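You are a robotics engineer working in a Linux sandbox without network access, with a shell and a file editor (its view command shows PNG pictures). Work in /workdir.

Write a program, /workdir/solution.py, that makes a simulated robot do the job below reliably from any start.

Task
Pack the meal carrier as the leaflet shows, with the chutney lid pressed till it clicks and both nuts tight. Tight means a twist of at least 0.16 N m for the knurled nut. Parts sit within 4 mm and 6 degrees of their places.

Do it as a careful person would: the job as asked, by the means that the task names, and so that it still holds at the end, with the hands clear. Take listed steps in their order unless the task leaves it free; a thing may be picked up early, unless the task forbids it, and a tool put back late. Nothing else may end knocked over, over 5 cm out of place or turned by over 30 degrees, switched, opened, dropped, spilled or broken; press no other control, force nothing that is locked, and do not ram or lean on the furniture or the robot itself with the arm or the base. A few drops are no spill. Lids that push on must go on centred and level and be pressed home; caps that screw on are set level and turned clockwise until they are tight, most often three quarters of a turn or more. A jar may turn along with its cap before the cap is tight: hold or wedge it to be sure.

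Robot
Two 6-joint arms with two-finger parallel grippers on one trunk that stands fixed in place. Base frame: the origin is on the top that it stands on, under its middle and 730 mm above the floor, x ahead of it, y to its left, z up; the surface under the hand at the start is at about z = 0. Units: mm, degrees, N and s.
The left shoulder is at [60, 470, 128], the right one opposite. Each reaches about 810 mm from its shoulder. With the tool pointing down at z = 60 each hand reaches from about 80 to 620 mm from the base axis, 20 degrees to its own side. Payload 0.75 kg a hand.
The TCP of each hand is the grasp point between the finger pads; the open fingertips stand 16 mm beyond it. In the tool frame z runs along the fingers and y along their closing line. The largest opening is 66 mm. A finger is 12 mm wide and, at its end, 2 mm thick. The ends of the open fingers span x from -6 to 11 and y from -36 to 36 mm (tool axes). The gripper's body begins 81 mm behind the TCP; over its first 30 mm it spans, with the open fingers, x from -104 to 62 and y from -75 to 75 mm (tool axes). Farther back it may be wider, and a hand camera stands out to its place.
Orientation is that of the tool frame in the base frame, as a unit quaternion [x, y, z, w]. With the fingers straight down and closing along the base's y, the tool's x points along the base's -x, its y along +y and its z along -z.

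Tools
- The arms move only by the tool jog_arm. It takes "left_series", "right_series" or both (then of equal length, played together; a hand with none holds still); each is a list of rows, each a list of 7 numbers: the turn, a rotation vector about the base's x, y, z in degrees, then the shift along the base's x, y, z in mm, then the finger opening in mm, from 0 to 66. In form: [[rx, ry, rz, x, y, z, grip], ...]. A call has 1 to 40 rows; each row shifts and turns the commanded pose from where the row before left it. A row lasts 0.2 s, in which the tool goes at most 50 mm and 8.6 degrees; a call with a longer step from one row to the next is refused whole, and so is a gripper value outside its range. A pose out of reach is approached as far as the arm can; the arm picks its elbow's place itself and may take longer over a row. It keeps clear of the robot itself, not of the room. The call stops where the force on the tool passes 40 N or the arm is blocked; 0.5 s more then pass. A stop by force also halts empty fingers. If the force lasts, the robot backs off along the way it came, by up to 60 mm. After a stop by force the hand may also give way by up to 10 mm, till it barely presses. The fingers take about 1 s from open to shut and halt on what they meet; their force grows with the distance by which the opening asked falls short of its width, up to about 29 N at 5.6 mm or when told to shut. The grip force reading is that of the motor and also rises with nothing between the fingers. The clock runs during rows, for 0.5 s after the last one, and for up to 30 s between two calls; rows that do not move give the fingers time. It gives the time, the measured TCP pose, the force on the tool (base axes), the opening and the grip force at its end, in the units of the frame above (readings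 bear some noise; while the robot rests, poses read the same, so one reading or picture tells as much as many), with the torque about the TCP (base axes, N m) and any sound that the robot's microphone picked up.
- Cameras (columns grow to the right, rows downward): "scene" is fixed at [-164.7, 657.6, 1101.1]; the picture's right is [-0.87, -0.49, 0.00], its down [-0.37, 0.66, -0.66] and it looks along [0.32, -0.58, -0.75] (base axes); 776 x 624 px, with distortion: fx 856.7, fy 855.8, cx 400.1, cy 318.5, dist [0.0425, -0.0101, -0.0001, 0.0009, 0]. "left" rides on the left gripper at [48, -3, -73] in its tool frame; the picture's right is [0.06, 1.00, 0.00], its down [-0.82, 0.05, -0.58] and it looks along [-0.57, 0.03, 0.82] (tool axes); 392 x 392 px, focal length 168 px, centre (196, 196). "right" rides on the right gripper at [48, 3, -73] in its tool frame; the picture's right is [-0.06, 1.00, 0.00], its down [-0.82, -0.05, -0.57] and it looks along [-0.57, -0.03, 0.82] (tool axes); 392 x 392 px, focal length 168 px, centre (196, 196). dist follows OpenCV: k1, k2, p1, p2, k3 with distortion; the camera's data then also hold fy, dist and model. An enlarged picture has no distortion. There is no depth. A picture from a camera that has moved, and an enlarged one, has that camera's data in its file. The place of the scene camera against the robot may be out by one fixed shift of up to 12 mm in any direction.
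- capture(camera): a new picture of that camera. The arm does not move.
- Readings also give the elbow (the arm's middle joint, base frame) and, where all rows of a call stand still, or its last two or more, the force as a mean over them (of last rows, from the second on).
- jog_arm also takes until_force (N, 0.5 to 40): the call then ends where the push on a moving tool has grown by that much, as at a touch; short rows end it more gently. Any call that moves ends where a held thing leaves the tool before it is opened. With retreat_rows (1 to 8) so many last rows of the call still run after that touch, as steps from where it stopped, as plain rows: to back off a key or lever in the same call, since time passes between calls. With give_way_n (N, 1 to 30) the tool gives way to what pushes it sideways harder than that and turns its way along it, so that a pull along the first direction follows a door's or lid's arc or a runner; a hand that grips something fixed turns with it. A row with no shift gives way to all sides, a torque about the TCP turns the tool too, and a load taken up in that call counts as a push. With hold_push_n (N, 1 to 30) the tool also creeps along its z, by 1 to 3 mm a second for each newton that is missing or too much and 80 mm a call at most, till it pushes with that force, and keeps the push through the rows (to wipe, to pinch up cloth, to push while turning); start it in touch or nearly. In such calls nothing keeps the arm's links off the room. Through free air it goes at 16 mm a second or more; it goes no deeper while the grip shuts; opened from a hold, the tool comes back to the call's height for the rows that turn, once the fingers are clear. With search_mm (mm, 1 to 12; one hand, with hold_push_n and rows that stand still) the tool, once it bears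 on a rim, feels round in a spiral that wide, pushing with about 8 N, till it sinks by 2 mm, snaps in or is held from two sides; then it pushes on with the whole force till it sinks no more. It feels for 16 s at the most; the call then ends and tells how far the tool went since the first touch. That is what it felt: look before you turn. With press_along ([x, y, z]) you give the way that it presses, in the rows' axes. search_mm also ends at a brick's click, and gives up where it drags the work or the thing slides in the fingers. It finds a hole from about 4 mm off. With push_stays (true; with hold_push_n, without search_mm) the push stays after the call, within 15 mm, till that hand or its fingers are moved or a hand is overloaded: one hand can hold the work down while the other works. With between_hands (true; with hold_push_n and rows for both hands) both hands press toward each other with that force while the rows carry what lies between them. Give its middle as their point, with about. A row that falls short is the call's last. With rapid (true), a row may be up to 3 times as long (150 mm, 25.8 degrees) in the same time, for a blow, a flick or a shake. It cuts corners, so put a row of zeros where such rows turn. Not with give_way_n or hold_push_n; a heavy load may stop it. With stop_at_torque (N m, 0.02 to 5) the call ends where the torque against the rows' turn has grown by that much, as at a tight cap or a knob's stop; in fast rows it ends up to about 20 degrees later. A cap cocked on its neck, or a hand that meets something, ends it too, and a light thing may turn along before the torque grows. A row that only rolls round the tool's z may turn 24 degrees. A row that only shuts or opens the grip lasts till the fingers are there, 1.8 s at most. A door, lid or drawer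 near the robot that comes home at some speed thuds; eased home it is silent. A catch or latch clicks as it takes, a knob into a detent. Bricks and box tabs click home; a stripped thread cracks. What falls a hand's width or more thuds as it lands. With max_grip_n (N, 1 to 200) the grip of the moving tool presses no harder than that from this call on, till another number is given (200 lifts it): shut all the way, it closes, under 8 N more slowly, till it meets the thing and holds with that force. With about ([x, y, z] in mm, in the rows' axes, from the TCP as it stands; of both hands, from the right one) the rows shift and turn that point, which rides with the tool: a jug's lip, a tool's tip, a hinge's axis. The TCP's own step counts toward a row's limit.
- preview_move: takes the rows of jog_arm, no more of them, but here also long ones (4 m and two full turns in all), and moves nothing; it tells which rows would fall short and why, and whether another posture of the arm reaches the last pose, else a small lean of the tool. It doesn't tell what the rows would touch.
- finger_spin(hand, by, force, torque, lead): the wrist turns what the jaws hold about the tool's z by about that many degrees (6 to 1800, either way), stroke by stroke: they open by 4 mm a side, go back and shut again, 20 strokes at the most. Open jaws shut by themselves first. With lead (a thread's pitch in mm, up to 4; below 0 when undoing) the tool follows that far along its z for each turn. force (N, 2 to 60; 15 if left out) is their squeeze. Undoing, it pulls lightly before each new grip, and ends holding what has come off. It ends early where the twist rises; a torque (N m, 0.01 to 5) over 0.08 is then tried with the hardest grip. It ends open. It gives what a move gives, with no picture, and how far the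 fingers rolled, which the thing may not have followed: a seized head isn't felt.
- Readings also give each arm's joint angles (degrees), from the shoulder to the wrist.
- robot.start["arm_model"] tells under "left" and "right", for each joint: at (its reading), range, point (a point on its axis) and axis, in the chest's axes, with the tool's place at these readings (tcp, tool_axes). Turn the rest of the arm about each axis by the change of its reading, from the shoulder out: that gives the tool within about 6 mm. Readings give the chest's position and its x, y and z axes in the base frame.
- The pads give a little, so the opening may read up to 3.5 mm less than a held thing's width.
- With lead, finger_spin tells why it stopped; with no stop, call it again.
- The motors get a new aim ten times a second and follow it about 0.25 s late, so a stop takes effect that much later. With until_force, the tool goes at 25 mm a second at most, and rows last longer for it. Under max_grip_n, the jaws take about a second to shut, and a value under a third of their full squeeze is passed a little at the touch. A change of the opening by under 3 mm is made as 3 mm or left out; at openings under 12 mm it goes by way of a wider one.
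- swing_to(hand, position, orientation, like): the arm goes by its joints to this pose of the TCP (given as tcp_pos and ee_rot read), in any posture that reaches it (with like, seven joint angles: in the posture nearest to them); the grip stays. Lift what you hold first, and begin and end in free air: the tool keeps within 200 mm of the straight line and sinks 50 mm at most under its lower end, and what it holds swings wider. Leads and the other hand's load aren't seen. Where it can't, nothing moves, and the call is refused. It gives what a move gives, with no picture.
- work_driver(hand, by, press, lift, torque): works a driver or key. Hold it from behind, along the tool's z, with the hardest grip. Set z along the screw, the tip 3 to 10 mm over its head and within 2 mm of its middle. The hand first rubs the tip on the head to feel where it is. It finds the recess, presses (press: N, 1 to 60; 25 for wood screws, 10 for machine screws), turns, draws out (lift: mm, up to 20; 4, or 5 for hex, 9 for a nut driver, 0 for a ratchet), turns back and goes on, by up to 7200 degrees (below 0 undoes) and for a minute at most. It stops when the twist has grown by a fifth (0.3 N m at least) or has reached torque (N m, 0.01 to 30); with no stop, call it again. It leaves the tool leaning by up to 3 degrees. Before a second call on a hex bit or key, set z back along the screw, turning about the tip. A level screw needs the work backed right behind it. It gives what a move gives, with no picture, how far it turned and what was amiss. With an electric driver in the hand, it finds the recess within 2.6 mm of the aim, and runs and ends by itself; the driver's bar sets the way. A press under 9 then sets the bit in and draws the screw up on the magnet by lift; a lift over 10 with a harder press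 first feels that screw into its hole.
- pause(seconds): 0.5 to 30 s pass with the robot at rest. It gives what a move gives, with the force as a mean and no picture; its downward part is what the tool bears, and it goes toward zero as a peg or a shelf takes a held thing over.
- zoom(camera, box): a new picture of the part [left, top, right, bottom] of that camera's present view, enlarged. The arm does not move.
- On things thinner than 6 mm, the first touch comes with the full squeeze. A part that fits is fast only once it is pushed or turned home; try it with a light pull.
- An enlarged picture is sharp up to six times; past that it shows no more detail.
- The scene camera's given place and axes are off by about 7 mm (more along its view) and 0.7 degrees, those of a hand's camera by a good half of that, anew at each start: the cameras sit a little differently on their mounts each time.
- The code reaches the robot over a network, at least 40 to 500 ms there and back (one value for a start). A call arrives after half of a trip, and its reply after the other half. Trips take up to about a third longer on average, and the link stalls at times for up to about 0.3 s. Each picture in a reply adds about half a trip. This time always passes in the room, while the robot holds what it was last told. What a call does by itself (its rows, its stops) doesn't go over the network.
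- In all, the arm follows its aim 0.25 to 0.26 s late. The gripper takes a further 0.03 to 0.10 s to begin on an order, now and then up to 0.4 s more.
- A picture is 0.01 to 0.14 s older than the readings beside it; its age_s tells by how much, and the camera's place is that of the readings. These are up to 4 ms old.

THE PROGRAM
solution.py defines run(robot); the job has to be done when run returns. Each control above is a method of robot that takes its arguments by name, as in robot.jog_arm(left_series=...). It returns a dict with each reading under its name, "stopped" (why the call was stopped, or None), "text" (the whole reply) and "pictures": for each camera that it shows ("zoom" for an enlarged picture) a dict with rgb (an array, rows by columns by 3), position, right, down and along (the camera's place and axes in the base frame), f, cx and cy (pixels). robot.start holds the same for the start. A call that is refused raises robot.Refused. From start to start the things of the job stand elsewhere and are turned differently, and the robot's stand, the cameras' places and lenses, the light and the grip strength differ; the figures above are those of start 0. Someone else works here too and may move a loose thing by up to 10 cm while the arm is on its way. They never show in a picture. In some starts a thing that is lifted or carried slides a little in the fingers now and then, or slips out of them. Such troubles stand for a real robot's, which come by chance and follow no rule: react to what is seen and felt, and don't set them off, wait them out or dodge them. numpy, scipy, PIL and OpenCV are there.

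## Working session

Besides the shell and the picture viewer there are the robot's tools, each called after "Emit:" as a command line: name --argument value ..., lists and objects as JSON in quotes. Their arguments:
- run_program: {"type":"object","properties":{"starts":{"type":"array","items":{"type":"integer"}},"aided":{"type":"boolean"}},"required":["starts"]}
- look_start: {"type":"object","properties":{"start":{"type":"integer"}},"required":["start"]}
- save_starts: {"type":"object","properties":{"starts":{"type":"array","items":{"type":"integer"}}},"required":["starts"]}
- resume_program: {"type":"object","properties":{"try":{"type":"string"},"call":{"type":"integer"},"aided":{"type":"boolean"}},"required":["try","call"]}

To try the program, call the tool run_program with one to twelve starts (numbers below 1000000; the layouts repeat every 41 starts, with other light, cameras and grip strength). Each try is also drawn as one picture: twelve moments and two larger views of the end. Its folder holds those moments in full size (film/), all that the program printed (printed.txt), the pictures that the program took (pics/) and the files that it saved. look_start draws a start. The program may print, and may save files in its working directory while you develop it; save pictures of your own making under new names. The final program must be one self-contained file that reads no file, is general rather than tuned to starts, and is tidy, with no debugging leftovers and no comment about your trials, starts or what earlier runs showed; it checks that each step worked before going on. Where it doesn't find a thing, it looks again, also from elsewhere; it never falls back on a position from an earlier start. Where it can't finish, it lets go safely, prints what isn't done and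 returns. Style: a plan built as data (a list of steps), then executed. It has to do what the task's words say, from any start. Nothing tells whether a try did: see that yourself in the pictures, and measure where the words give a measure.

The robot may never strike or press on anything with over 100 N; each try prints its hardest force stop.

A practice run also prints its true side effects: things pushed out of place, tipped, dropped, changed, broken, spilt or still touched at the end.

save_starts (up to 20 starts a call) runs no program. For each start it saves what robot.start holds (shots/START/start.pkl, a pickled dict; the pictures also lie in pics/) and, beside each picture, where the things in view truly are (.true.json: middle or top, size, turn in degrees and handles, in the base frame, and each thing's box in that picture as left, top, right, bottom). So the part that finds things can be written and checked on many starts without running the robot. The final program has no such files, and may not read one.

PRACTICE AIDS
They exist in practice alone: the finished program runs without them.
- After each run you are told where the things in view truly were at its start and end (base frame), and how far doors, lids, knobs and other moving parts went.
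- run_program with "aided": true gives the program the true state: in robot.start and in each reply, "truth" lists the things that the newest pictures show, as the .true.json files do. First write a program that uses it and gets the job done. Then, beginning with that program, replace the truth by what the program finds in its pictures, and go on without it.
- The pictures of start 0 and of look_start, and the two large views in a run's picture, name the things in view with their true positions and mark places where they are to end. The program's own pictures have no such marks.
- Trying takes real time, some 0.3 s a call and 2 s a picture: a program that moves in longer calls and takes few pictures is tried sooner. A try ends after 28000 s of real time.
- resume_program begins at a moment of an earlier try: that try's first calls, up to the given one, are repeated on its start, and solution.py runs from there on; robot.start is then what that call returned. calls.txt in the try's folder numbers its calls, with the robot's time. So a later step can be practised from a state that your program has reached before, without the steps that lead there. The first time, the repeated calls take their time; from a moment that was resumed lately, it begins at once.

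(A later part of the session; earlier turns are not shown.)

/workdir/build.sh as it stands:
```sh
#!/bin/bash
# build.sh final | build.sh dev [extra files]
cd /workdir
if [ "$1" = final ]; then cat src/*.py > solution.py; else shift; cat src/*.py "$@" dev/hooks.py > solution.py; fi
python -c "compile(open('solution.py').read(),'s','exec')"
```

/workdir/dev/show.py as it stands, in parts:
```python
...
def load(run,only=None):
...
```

```bash
cd /workdir; cut -c1-230 runs/024_start7/log.txt | grep -v "^ #.*\(zoom\|capture\)" | head -120
```

```text
resumed 15 646 1187.0 1187.1
RECOVER
 #647 t=1188 jog l 2 {'max_grip_n': 200} [274.4, 84.0, 246.3] F [0.3, -0.1, -0.8] w 9.9 0.1   [-0.11, -0.04, -0.02]
 #648 t=1190 jog l 3  [274.2, 84.5, 246.6] F [-1.5, 2.0, -1.3] w 66.0 0.0   
detect spoon 1 True 0.8s [292.2  89.9   4. ] tilt [0. 0.] yaw -57.7 err [-16.  59.] -81
 #650 t=1194 jog l 8  [285.3, 90.6, 225.7] F [0.9, -2.1, -0.6] w 66.0 0.0   
 #652 t=1196 jog l 7  [286.2, 189.7, 234.7] F [1.2, -1.7, 2.1] w 66.0 0.1   
evidence spoon 0  [([308.0, 31.0, 10.0], 98, -157.0)]
evidence lying spoon 41 [314.3  35.5   7.6] tilt [ 8.1 -3.5] yaw 24.2 [([308.0, 31.0, 10.0], 98, -157.0)]
=== STEP 15 put on spoon from call 653 cpu 4 wall 1573 rss 159
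grip lying spoon [299.6  73.7  28.2] tilt [-8.1  3.5] yaw -66.5 crowding 0.00 effort 1.77
 #654 t=1207 jog l 40  [291.9, 79.6, 229.7] F [3.0, -3.1, 1.1] w 66.0 0.1   
 #655 t=1210 jog l 12  [293.3, 77.0, 141.8] F [-0.3, 0.4, -1.7] w 66.0 0.0   
locate lying spoon True l:spoon=0.63/273 rot [ 0.2  0.1 -0.1] mm [ 0.9 -2.1  0. ] at [315.2  33.4   7.6] tilt [ 8.2 -3.7] yaw 24.1
 #657 t=1214 jog l 14  [293.8, 71.1, 71.7] F [-1.8, 2.5, -1.3] w 22.4 0.1   
reach 1 calls within 2 miss [-0.2 -0.4  1.3  1. ] lean 0.3
locate lying spoon True l:spoon=0.78/195 rot [-0.  -0.  -0.4] mm [-0.1 -0.6 -0. ] at [315.1  32.7   7.6] tilt [ 8.1 -3.7] yaw 23.7
 #659 t=1217 jog l 8  [293.8, 71.5, 36.6] F [0.5, -1.0, -1.2] w 22.4 0.1   
reach 1 calls within 1.2 miss [-0.1 -0.3  0.4  1.1] lean 0.4
locate lying spoon True l:spoon=0.72/212 rot [-0.  -0.   0.2] mm [-0.3  0.1  0. ] at [314.8  32.8   7.6] tilt [ 8.1 -3.6] yaw 23.9
reach 0 calls within 1.2 miss [ 0.1 -0.7  0.4  1.1] lean 0.5
 #661 t=1219 jog l 5  [293.7, 71.7, 31.4] F [-0.6, 0.4, 4.4] w 22.1 0.1   
 #662 t=1220 jog l 2 {'max_grip_n': 200} [294.6, 71.5, 31.4] F [0.8, -0.9, 0.4] w 6.8 32.6   [0.12, 0.07, -0.01]
 #663 t=1229 jog l 40  [340.5, 275.7, 121.9] F [0.1, -1.2, 1.1] w 6.8 32.4   
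 #664 t=1232 jog l 10  [339.6, 278.7, 40.7] F [0.1, 0.3, -2.1] w 6.8 32.9   
 #665 t=1234 jog l 8  [342.7, 277.2, 23.3] F [3.9, -2.6, -0.3] w 6.8 33.0   
reach 1 calls within 3 miss [ 0.3 -1.4  1.3 -0.3] lean 0.0
 #666 t=1235 jog l 2 {'max_grip_n': 200} [342.8, 277.2, 23.4] F [1.0, -0.7, -1.3] w 15.6 0.1   [0.04, -0.01, 0.0]
 #667 t=1237 jog l 2 {'max_grip_n': 200} [342.8, 277.1, 23.6] F [1.7, -1.3, -1.1] w 40.8 0.2   [-0.02, -0.01, -0.02]
 #668 t=1239 jog l 10  [344.2, 275.7, 77.5] F [0.5, -0.4, -0.5] w 40.8 0.1   
 #669 t=1242 jog l 9  [345.8, 273.9, 229.4] F [-2.3, 1.7, -1.1] w 65.8 0.2   
detect spoon 1 True 0.9s [328.5 258.9   4. ] tilt [0. 0.] yaw -143.5 err [21.  5.] -84
 #671 t=1247 jog l 17  [322.8, 256.2, 231.3] F [0.0, -0.3, 1.4] w 65.8 0.0   
 #673 t=1250 jog l 7  [324.5, 355.2, 231.9] F [0.4, -0.7, 0.4] w 65.8 0.1   
evidence spoon 0  [([307.0, 254.0, 8.0], 90, 120.0)]
evidence lying spoon 109 [311.7 257.   -5.7] tilt [ 4.5 -8.3] yaw -59.6 [([307.0, 254.0, 8.0], 90, 120.0)]
grip lying spoon [303.3 252.1  17.6] tilt [30.4 17.9] yaw 30.4 crowding 0.00 effort 0.87
 #675 t=1260 jog l 40  [266.4, 237.9, 143.6] F [0.1, -0.6, 1.3] w 65.8 0.1   
 #676 t=1261 jog l 2  [266.3, 238.8, 142.9] F [0.5, -1.0, -2.6] w 65.8 0.0   
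locate lying spoon True l:spoon=0.70/285 rot [ 0.   0.  -0.1] mm [ 2.7 -0.8 -0. ] at [314.4 256.2   4. ] tilt [0. 0.] yaw -59.7
 #678 t=1264 jog l 9  [283.3, 246.5, 52.8] F [0.9, -1.6, -1.2] w 22.1 0.0   
reach 1 calls within 2 miss [-0.1 -0.5 -0.7 -0. ] lean 0.3
locate lying spoon True l:spoon=0.70/249 rot [ 0.   0.  -0.2] mm [-0.1 -1.7  0. ] at [314.3 254.5   4. ] tilt [0. 0.] yaw -59.9
 #680 t=1267 jog l 8  [301.4, 257.1, 25.2] F [1.0, -2.1, -0.6] w 22.1 0.1   
 #681 t=1268 jog l 3  [302.0, 255.1, 24.6] F [0.7, -2.2, -1.4] w 22.1 0.0   
reach 2 calls within 1.2 miss [-0.3 -0.3  0.   0.9] lean 0.7
locate lying spoon True l:spoon=0.66/248 rot [0. 0. 0.] mm [0.1 0.3 0. ] at [314.4 254.8   4. ] tilt [0. 0.] yaw -59.9
reach 0 calls within 1.2 miss [-0.3 -0.2  0.3  0.9] lean 0.7
 #683 t=1270 jog l 6  [302.0, 255.5, 19.4] F [-1.3, 0.6, 6.0] w 22.6 2.5   
 #684 t=1272 jog l 2 {'max_grip_n': 200} [302.2, 256.0, 19.4] F [-0.7, 1.5, 1.4] w 6.8 32.4   [0.15, -0.07, 0.04]
 #685 t=1274 jog l 8  [302.4, 254.2, 55.6] F [-0.7, -0.5, -0.5] w 6.8 33.3   
 #686 t=1283 jog l 39  [243.2, 36.5, 187.4] F [0.3, 1.2, -0.3] w 6.8 32.9   
watch spoon [ -2.7 -76.5 111.6] tilt [-0.5  2.7] yaw 0.8 | r:frame=0.85/306 r:ricetin=0.84/204 r:lentiltin=0.91/217 r:datetin=0.62/222 r:carrierli=0.85/244 r:handle=0.93/295 r:firstnut=0.73/69 r:secondnut=0.91/68 r:spoon=0.88/23 l
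      truth [ -2.9 -74.7 111. ] tilt 1 yaw 8.0
      l rot [ 0.   0.1 -0.2] mm [-1.6 -0.9 -0.8] r rot [ 0.1 -0.4 -0. ] mm [ 0.4 -0.8  2.6] slip rot [ 1.6  0.3 -0.2] mm [0.3 3.  0.5]
 #689 t=1287 jog l 8  [240.1, 34.1, 130.2] F [1.9, -2.3, -1.7] w 6.8 33.0   
 #690 t=1289 jog l 4  [241.9, 33.7, 127.5] F [1.8, -0.7, -0.4] w 6.8 33.0   
reach 1 calls within 1.08 miss [-0.  -0.6  0.3 -0.1] lean 0.5
watch spoon [ -1.2 -73.2  50.2] tilt [0.3 0.7] yaw 0.1 | r:frame=0.86/367 r:ricetin=0.86/237 r:lentiltin=0.89/253 r:datetin=0.63/265 r:carrierli=0.90/281 r:handle=0.95/310 r:firstnut=0.77/84 r:secondnut=0.90/80 r:spoon=0.53/7 l:fr
      truth [ -0.9 -73.7  50. ] tilt 1 yaw 8.0
      l rot [-0.2  0.2 -0.1] mm [-0.6 -1.3  0.7] r rot [0.  0.  0.1] mm [ 0.  -0.1  0.1] slip rot [-0.  -0.  -0.1] mm [0. 0. 0.]
 #693 t=1294 jog l 8  [241.1, 34.0, 108.7] F [0.5, -1.4, -0.8] w 6.8 33.1   
watch spoon [  0.  -72.5  31.4] tilt [0.2 0.5] yaw -0.1 | r:frame=0.86/385 r:ricetin=0.83/251 r:lentiltin=0.90/268 r:datetin=0.67/271 r:carrierli=0.89/285 r:handle=0.94/290 r:firstnut=0.79/84 r:secondnut=0.91/84 l:frame=0.76/350 l
      truth [  0.1 -73.6  31. ] tilt 1 yaw 8.0
      l rot [-0.  -0.1  0. ] mm [-0.1  0.4 -0.1] r rot [0. 0. 0.] mm [ 0.  -0.  -0.1] slip rot [-0.5 -0.1 -0.1] mm [-0.  -1.3  0.2]
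reach 0 calls within 1.2 miss [ 0.1  0.  -0.5  0. ] lean 0.6
 #696 t=1299 jog l 6  [241.7, 32.9, 93.6] F [1.6, -3.0, -1.3] w 6.8 32.9   
watch spoon [ -0.4 -71.3  15.8] tilt [0.6 0.3] yaw -0.0 | r:frame=0.86/386 r:ricetin=0.84/250 r:lentiltin=0.90/269 r:datetin=0.64/272 r:carrierli=0.90/269 r:handle=0.92/271 r:firstnut=0.78/83 r:secondnut=0.91/85 r:spoon=0.78/6 l:f
      truth [  0.1 -73.6  15. ] tilt 1 yaw 8.0
      l rot [-0.3 -0.  -0. ] mm [ 0.  -0.2  0.6] r rot [0.1 0.  0. ] mm [ 0.  -0.1 -0.1] slip rot [-0.3 -0.1  0. ] mm [ 0.  -0.7  0.2]
reach 0 calls within 1.2 miss [-0.  -0.4  0.7 -0. ] lean 0.7
 #699 t=1304 jog l 4  [240.9, 33.4, 87.8] F [1.5, -1.4, -1.0] w 6.8 33.2   
watch spoon [  0.7 -72.   10.4] tilt [0.3 0.4] yaw -0.1 | r:frame=0.86/383 r:ricetin=0.83/250 r:lentiltin=0.90/269 r:datetin=0.60/273 r:carrierli=0.89/265 r:handle=0.92/270 r:firstnut=0.78/82 r:secondnut=0.90/83 r:spoon=0.48/6 l:f
      truth [  1.1 -73.6   9. ] tilt 2 yaw 8.0
      l rot [ 0.1  0.1 -0.1] mm [-0.3 -0.2 -0.6] r rot [0. 0. 0.] mm [ 0. -0. -0.] slip rot [-0.1  0.2  0. ] mm [-0.  -0.2  0.1]
 #702 t=1308 jog l 2 {'max_grip_n': 200} [241.4, 33.2, 88.8] F [1.0, -1.1, -1.1] w 14.8 0.1   [0.04, -0.05, -0.02]
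 #703 t=1309 jog l 6  [240.0, 52.4, 106.1] F [-1.2, -0.3, 0.9] w 14.8 0.0   
 #704 t=1313 jog l 12  [237.5, 110.1, 271.8] F [-0.6, 1.1, -1.1] w 65.8 0.0   
watch spoon [  0.  -72.4   4.7] tilt [ 0.6 -1.6] yaw 2.3 | r:frame=0.87/382 r:ricetin=0.84/250 r:lentiltin=0.89/268 r:datetin=0.62/272 r:carrierli=0.90/304 r:handle=0.95/362 r:firstnut=0.77/82 r:secondnut=0.91/83 r:spoon=0.86/24 l
      truth [  0.1 -74.6   5. ] tilt 2 yaw 10.0
      l rot [ 0.6 -0.2  0.3] mm [ 1.4  3.2 -1.9] r rot [-0. -0. -0.] mm [-0.   0.   0.1] 
```

View /workdir/runs/024_start7/film.png

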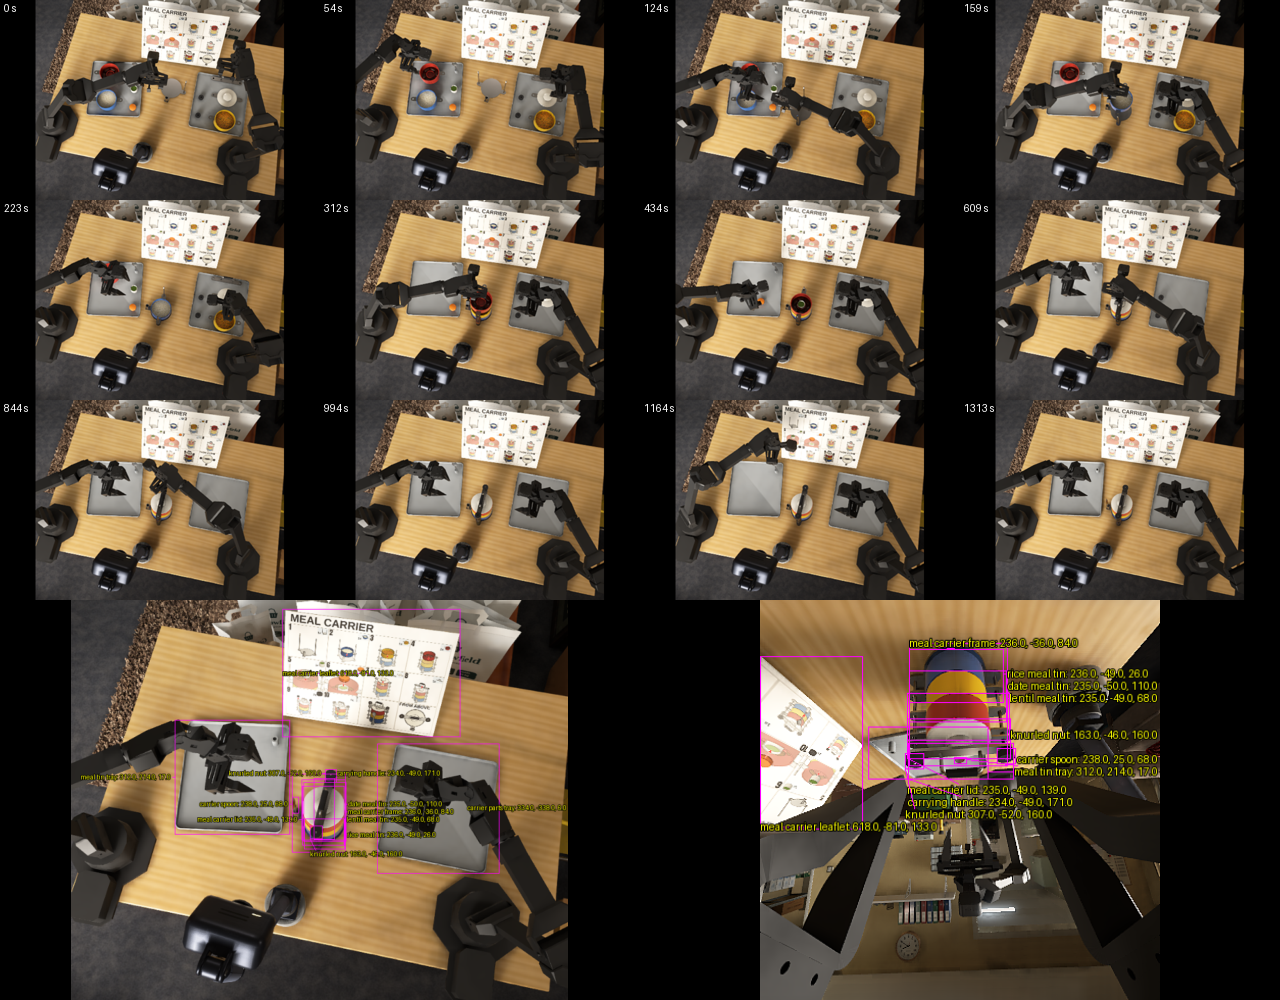

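```bash
cd /workdir; ls shots/0 shots/0/pics; python - <<'E'
import json,glob,cv2,numpy as np
tiles=[]
for i in range(20):
    f=glob.glob(f'shots/{i}/pics/*scene.png')[0]
    t=json.load(open(f.replace('.png','.true.json')))
    t=t if isinstance(t,list) else t.get('things',t)
    l=[x for x in t if 'leaflet' in x['name']][0]
    b=[v for k,v in l.items() if 'box' in k][0]
    im=cv2.imread(f);x0,y0,x1,y1=[int(v) for v in b]
    c=im[max(0,y0):y1,max(0,x0):x1]
    tiles.append(cv2.resize(c,(390,260),interpolation=cv2.INTER_CUBIC))
cv2.imwrite('/tmp/m.png',np.vstack([np.hstack(tiles[r*4:r*4+4]) for r in range(5)]))
E
./build.sh final; awk 'length>120{print FILENAME": "FNR": "length}' solution.py
python - <<'E'
import ast,re,collections
src=open('/workdir/solution.py').read();t=ast.parse(src)
names=set()
for n in ast.walk(t):
    if isinstance(n,(ast.FunctionDef,ast.ClassDef)): names.add(n.name)
for n in t.body:
    if isinstance(n,ast.Assign):
        for m in ast.walk(n.targets[0]):
            if isinstance(m,ast.Name): names.add(m.id)
for n in sorted(names):
    if len(re.findall(r'\b'+n+r'\b',src))<2: print('unused?',n)
top={n.name for n in t.body if isinstance(n,(ast.FunctionDef,ast.ClassDef))}
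for f in ast.walk(t):
    if isinstance(f,ast.FunctionDef):
        st={m.id for m in ast.walk(f) if isinstance(m,ast.Name) and isinstance(m.ctx,ast.Store)}|{a.arg for a in f.args.args}
        ld={m.id for m in ast.walk(f) if isinstance(m,ast.Name) and isinstance(m.ctx,ast.Load)}
        if st&top: print('shadow',f.name,st&top)
        if st-ld-{'_','self'}: print('unused local',f.name,st-ld-{'_','self'})
attrs=collections.Counter(m.attr for m in ast.walk(t) if isinstance(m,ast.Attribute) and isinstance(m.ctx,ast.Load))
for m in ast.walk(t):
    if isinstance(m,ast.Attribute) and isinstance(m.ctx,ast.Store) and not attrs[m.attr]: print('unused attr',m.attr)
E
```

```text
shots/0:
pics
start.pkl

shots/0/pics:
000_left.json
000_left.png
000_left.true.json
000_right.json
000_right.png
000_right.true.json
000_scene.json
000_scene.png
000_scene.true.json
unused? put_on
unused? screw_down
unused? set_out
shadow find_mount {'moved'}
unused local search {'score'}
shadow hides {'run'}
shadow search {'moved'}
shadow refine {'offset'}
unused local edges {'step', 'eye'}
unused local hides {'eye'}
shadow renew_command {'turned'}
shadow choose_grip {'turned'}
unused local survey {'step'}Traceback (most recent call last):
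  File "<stdin>", line 7, in <module>
IndexError: list index out of range
```

View /tmp/m.png

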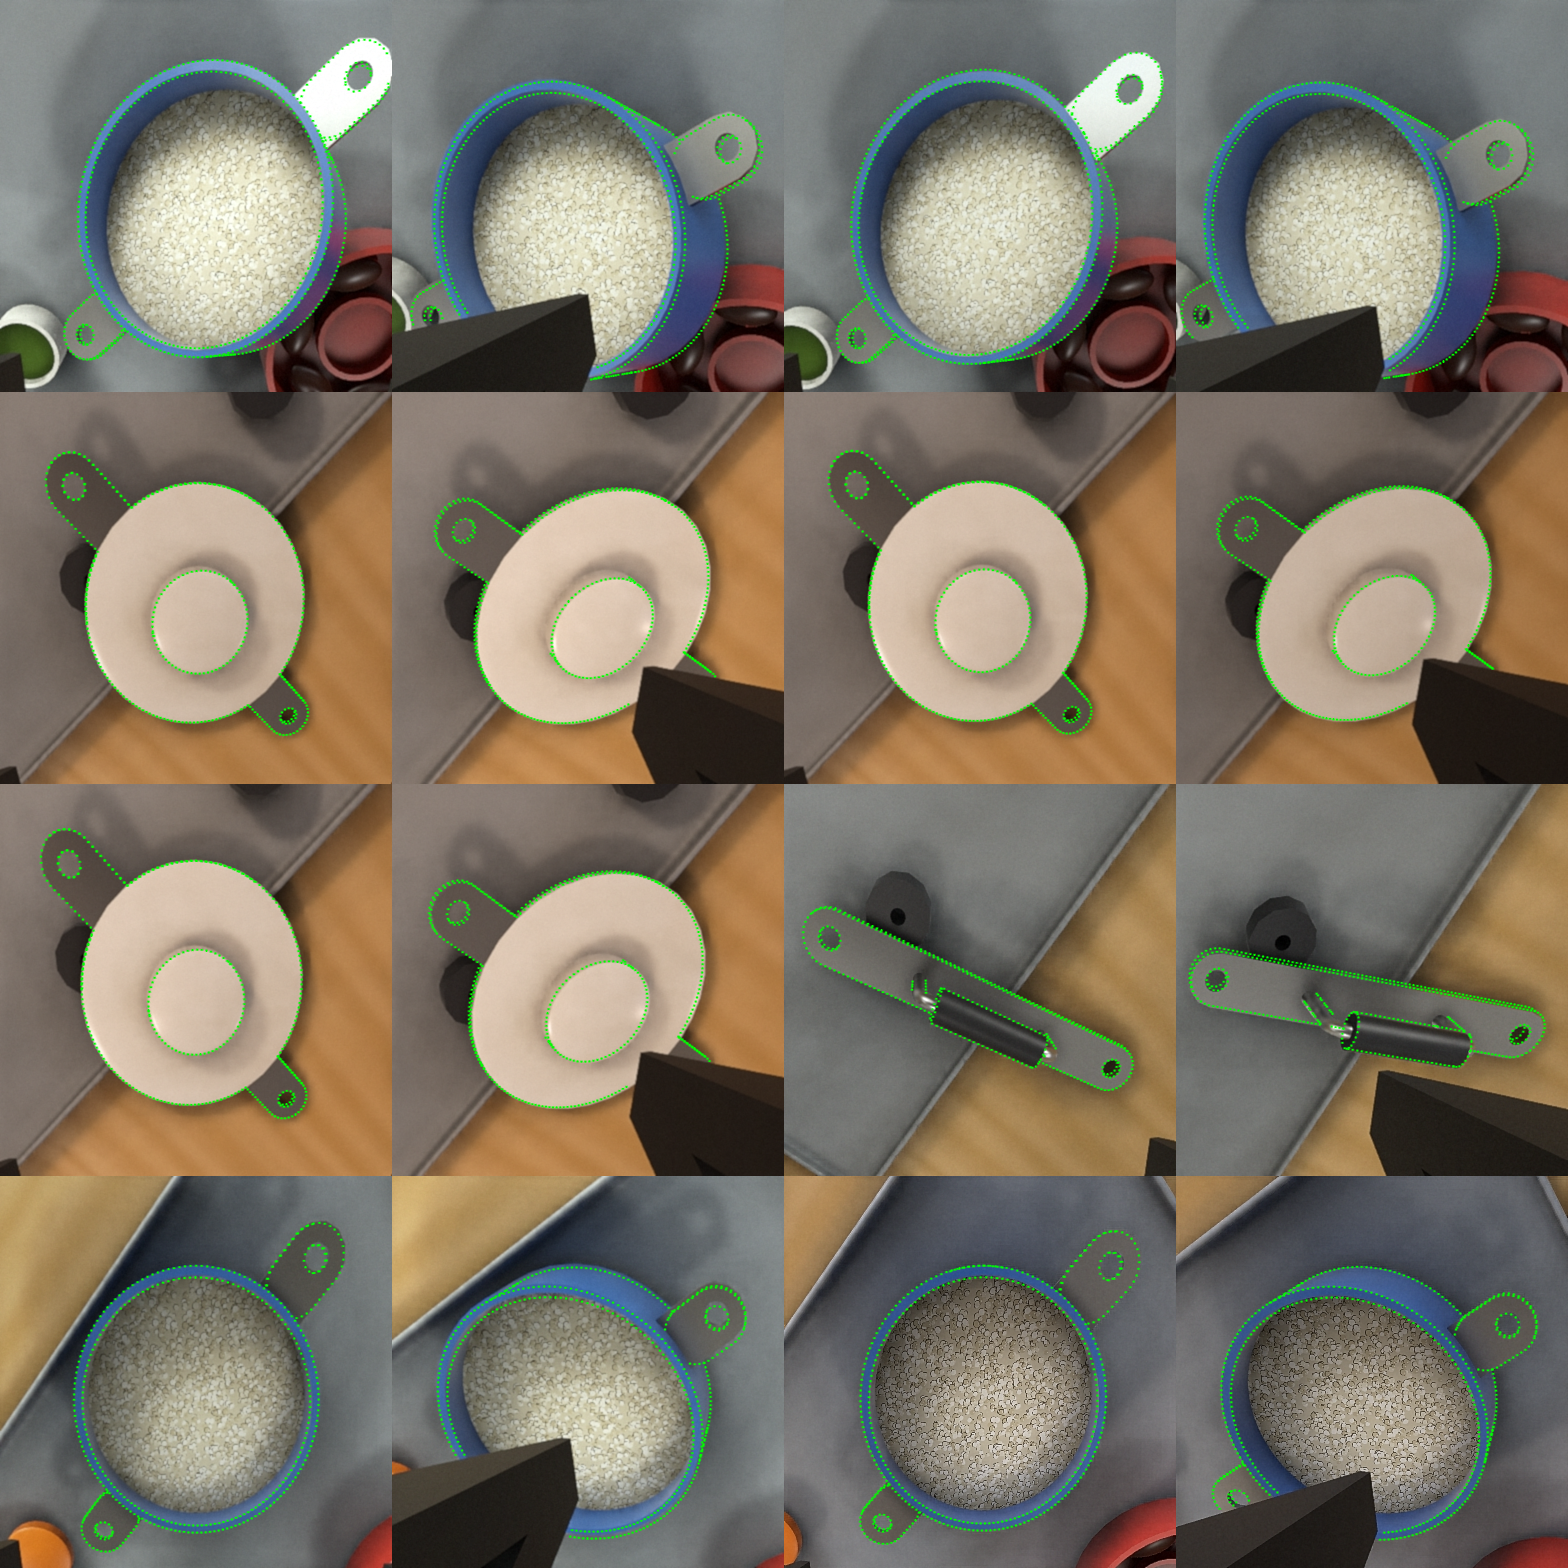

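```bash
cd /workdir; python - <<'E'
import json,glob,cv2,numpy as np
tiles=[]
for i in range(20):
    f=glob.glob(f'shots/{i}/pics/*scene.png')[0]
    t=json.load(open(f.replace('.png','.true.json')))
    t=t if isinstance(t,list) else t.get('things',t)
    l=[x for x in t if 'leaflet' in x['name']][0]
    if i==0: print(l)
    b=[v for k,v in l.items() if isinstance(v,list) and len(v)==4][-1]
    im=cv2.imread(f);x0,y0,x1,y1=[int(v) for v in b]
    c=im[max(0,y0):y1,max(0,x0):x1]
    tiles.append(cv2.resize(c,(390,260),interpolation=cv2.INTER_CUBIC))
cv2.imwrite('/tmp/m.png',np.vstack([np.hstack(tiles[r*4:r*4+4]) for r in range(5)]))
E
```

```text
{'name': 'meal carrier leaflet', 'centre': [632.0, -39.0, 133.0], 'size': [420.0, 193.0, 265.0], 'yaw': -90.0, 'tilt': 0, 'foot_top_z': [0.0, 265.0], 'box': [40, 113, 279, 422]}Traceback (most recent call last):
  File "<stdin>", line 7, in <module>
IndexError: list index out of range
```

View /tmp/m.png

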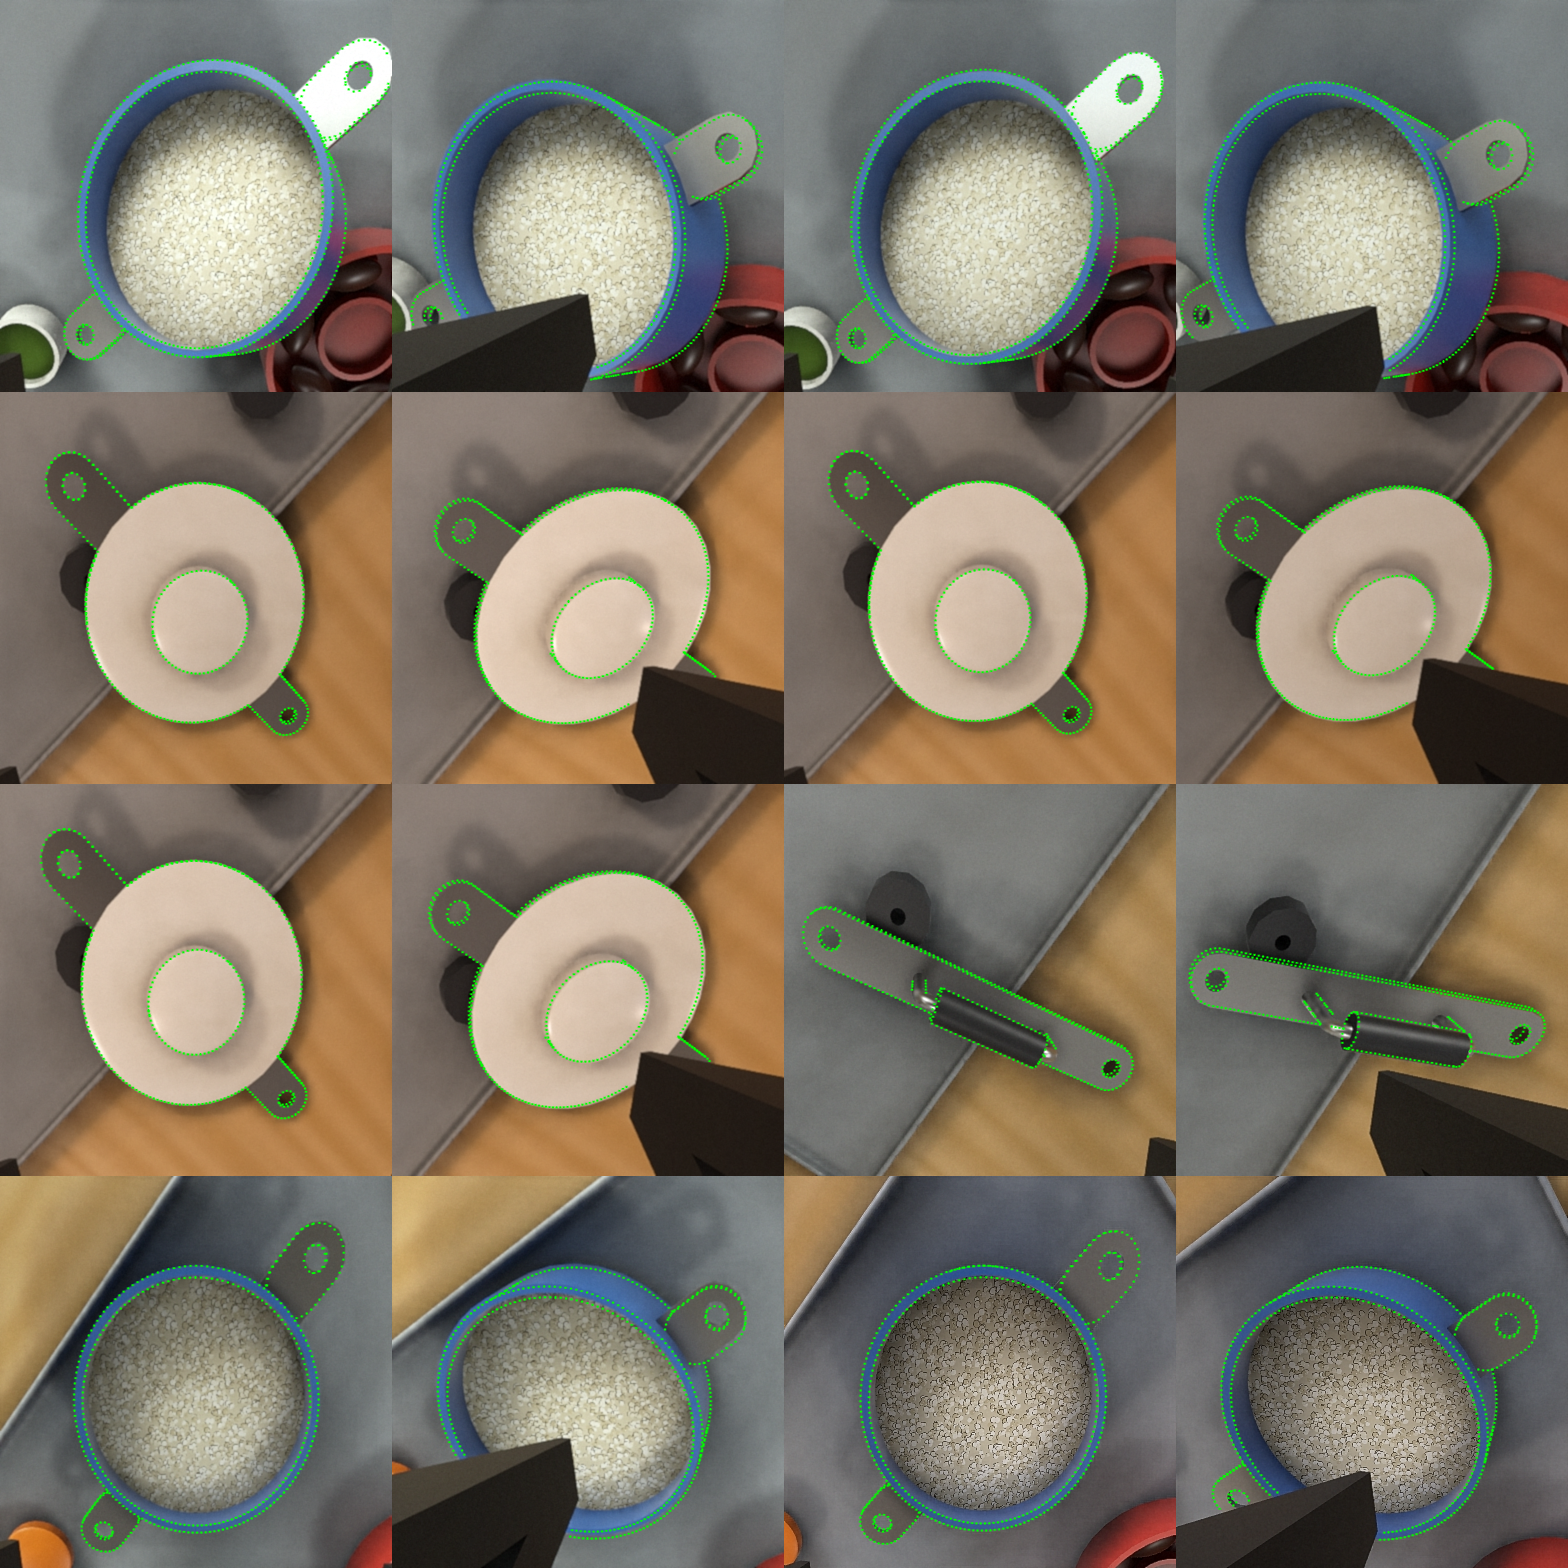

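```bash
cd /workdir; python - <<'E'
import json,glob,cv2,numpy as np
tiles=[]
for i in range(20):
    f=glob.glob(f'shots/{i}/pics/*scene.png')[0]
    t=json.load(open(f.replace('.png','.true.json')))
    t=t if isinstance(t,list) else t.get('things',t)
    l=[x for x in t if 'leaflet' in x['name']]
    im=cv2.imread(f)
    if l:
        x0,y0,x1,y1=[int(v) for v in l[0]['box']];im=im[max(0,y0):y1,max(0,x0):x1]
    else: print('no leaflet in scene of',i)
    tiles.append(cv2.putText(cv2.resize(im,(390,300),interpolation=cv2.INTER_CUBIC),str(i),(5,25),0,0.9,(0,0,255),2))
cv2.imwrite('/tmp/leaf.png',np.vstack([np.hstack(tiles[r*4:r*4+4]) for r in range(5)]))
E
```

```text
no leaflet in scene of 4
```

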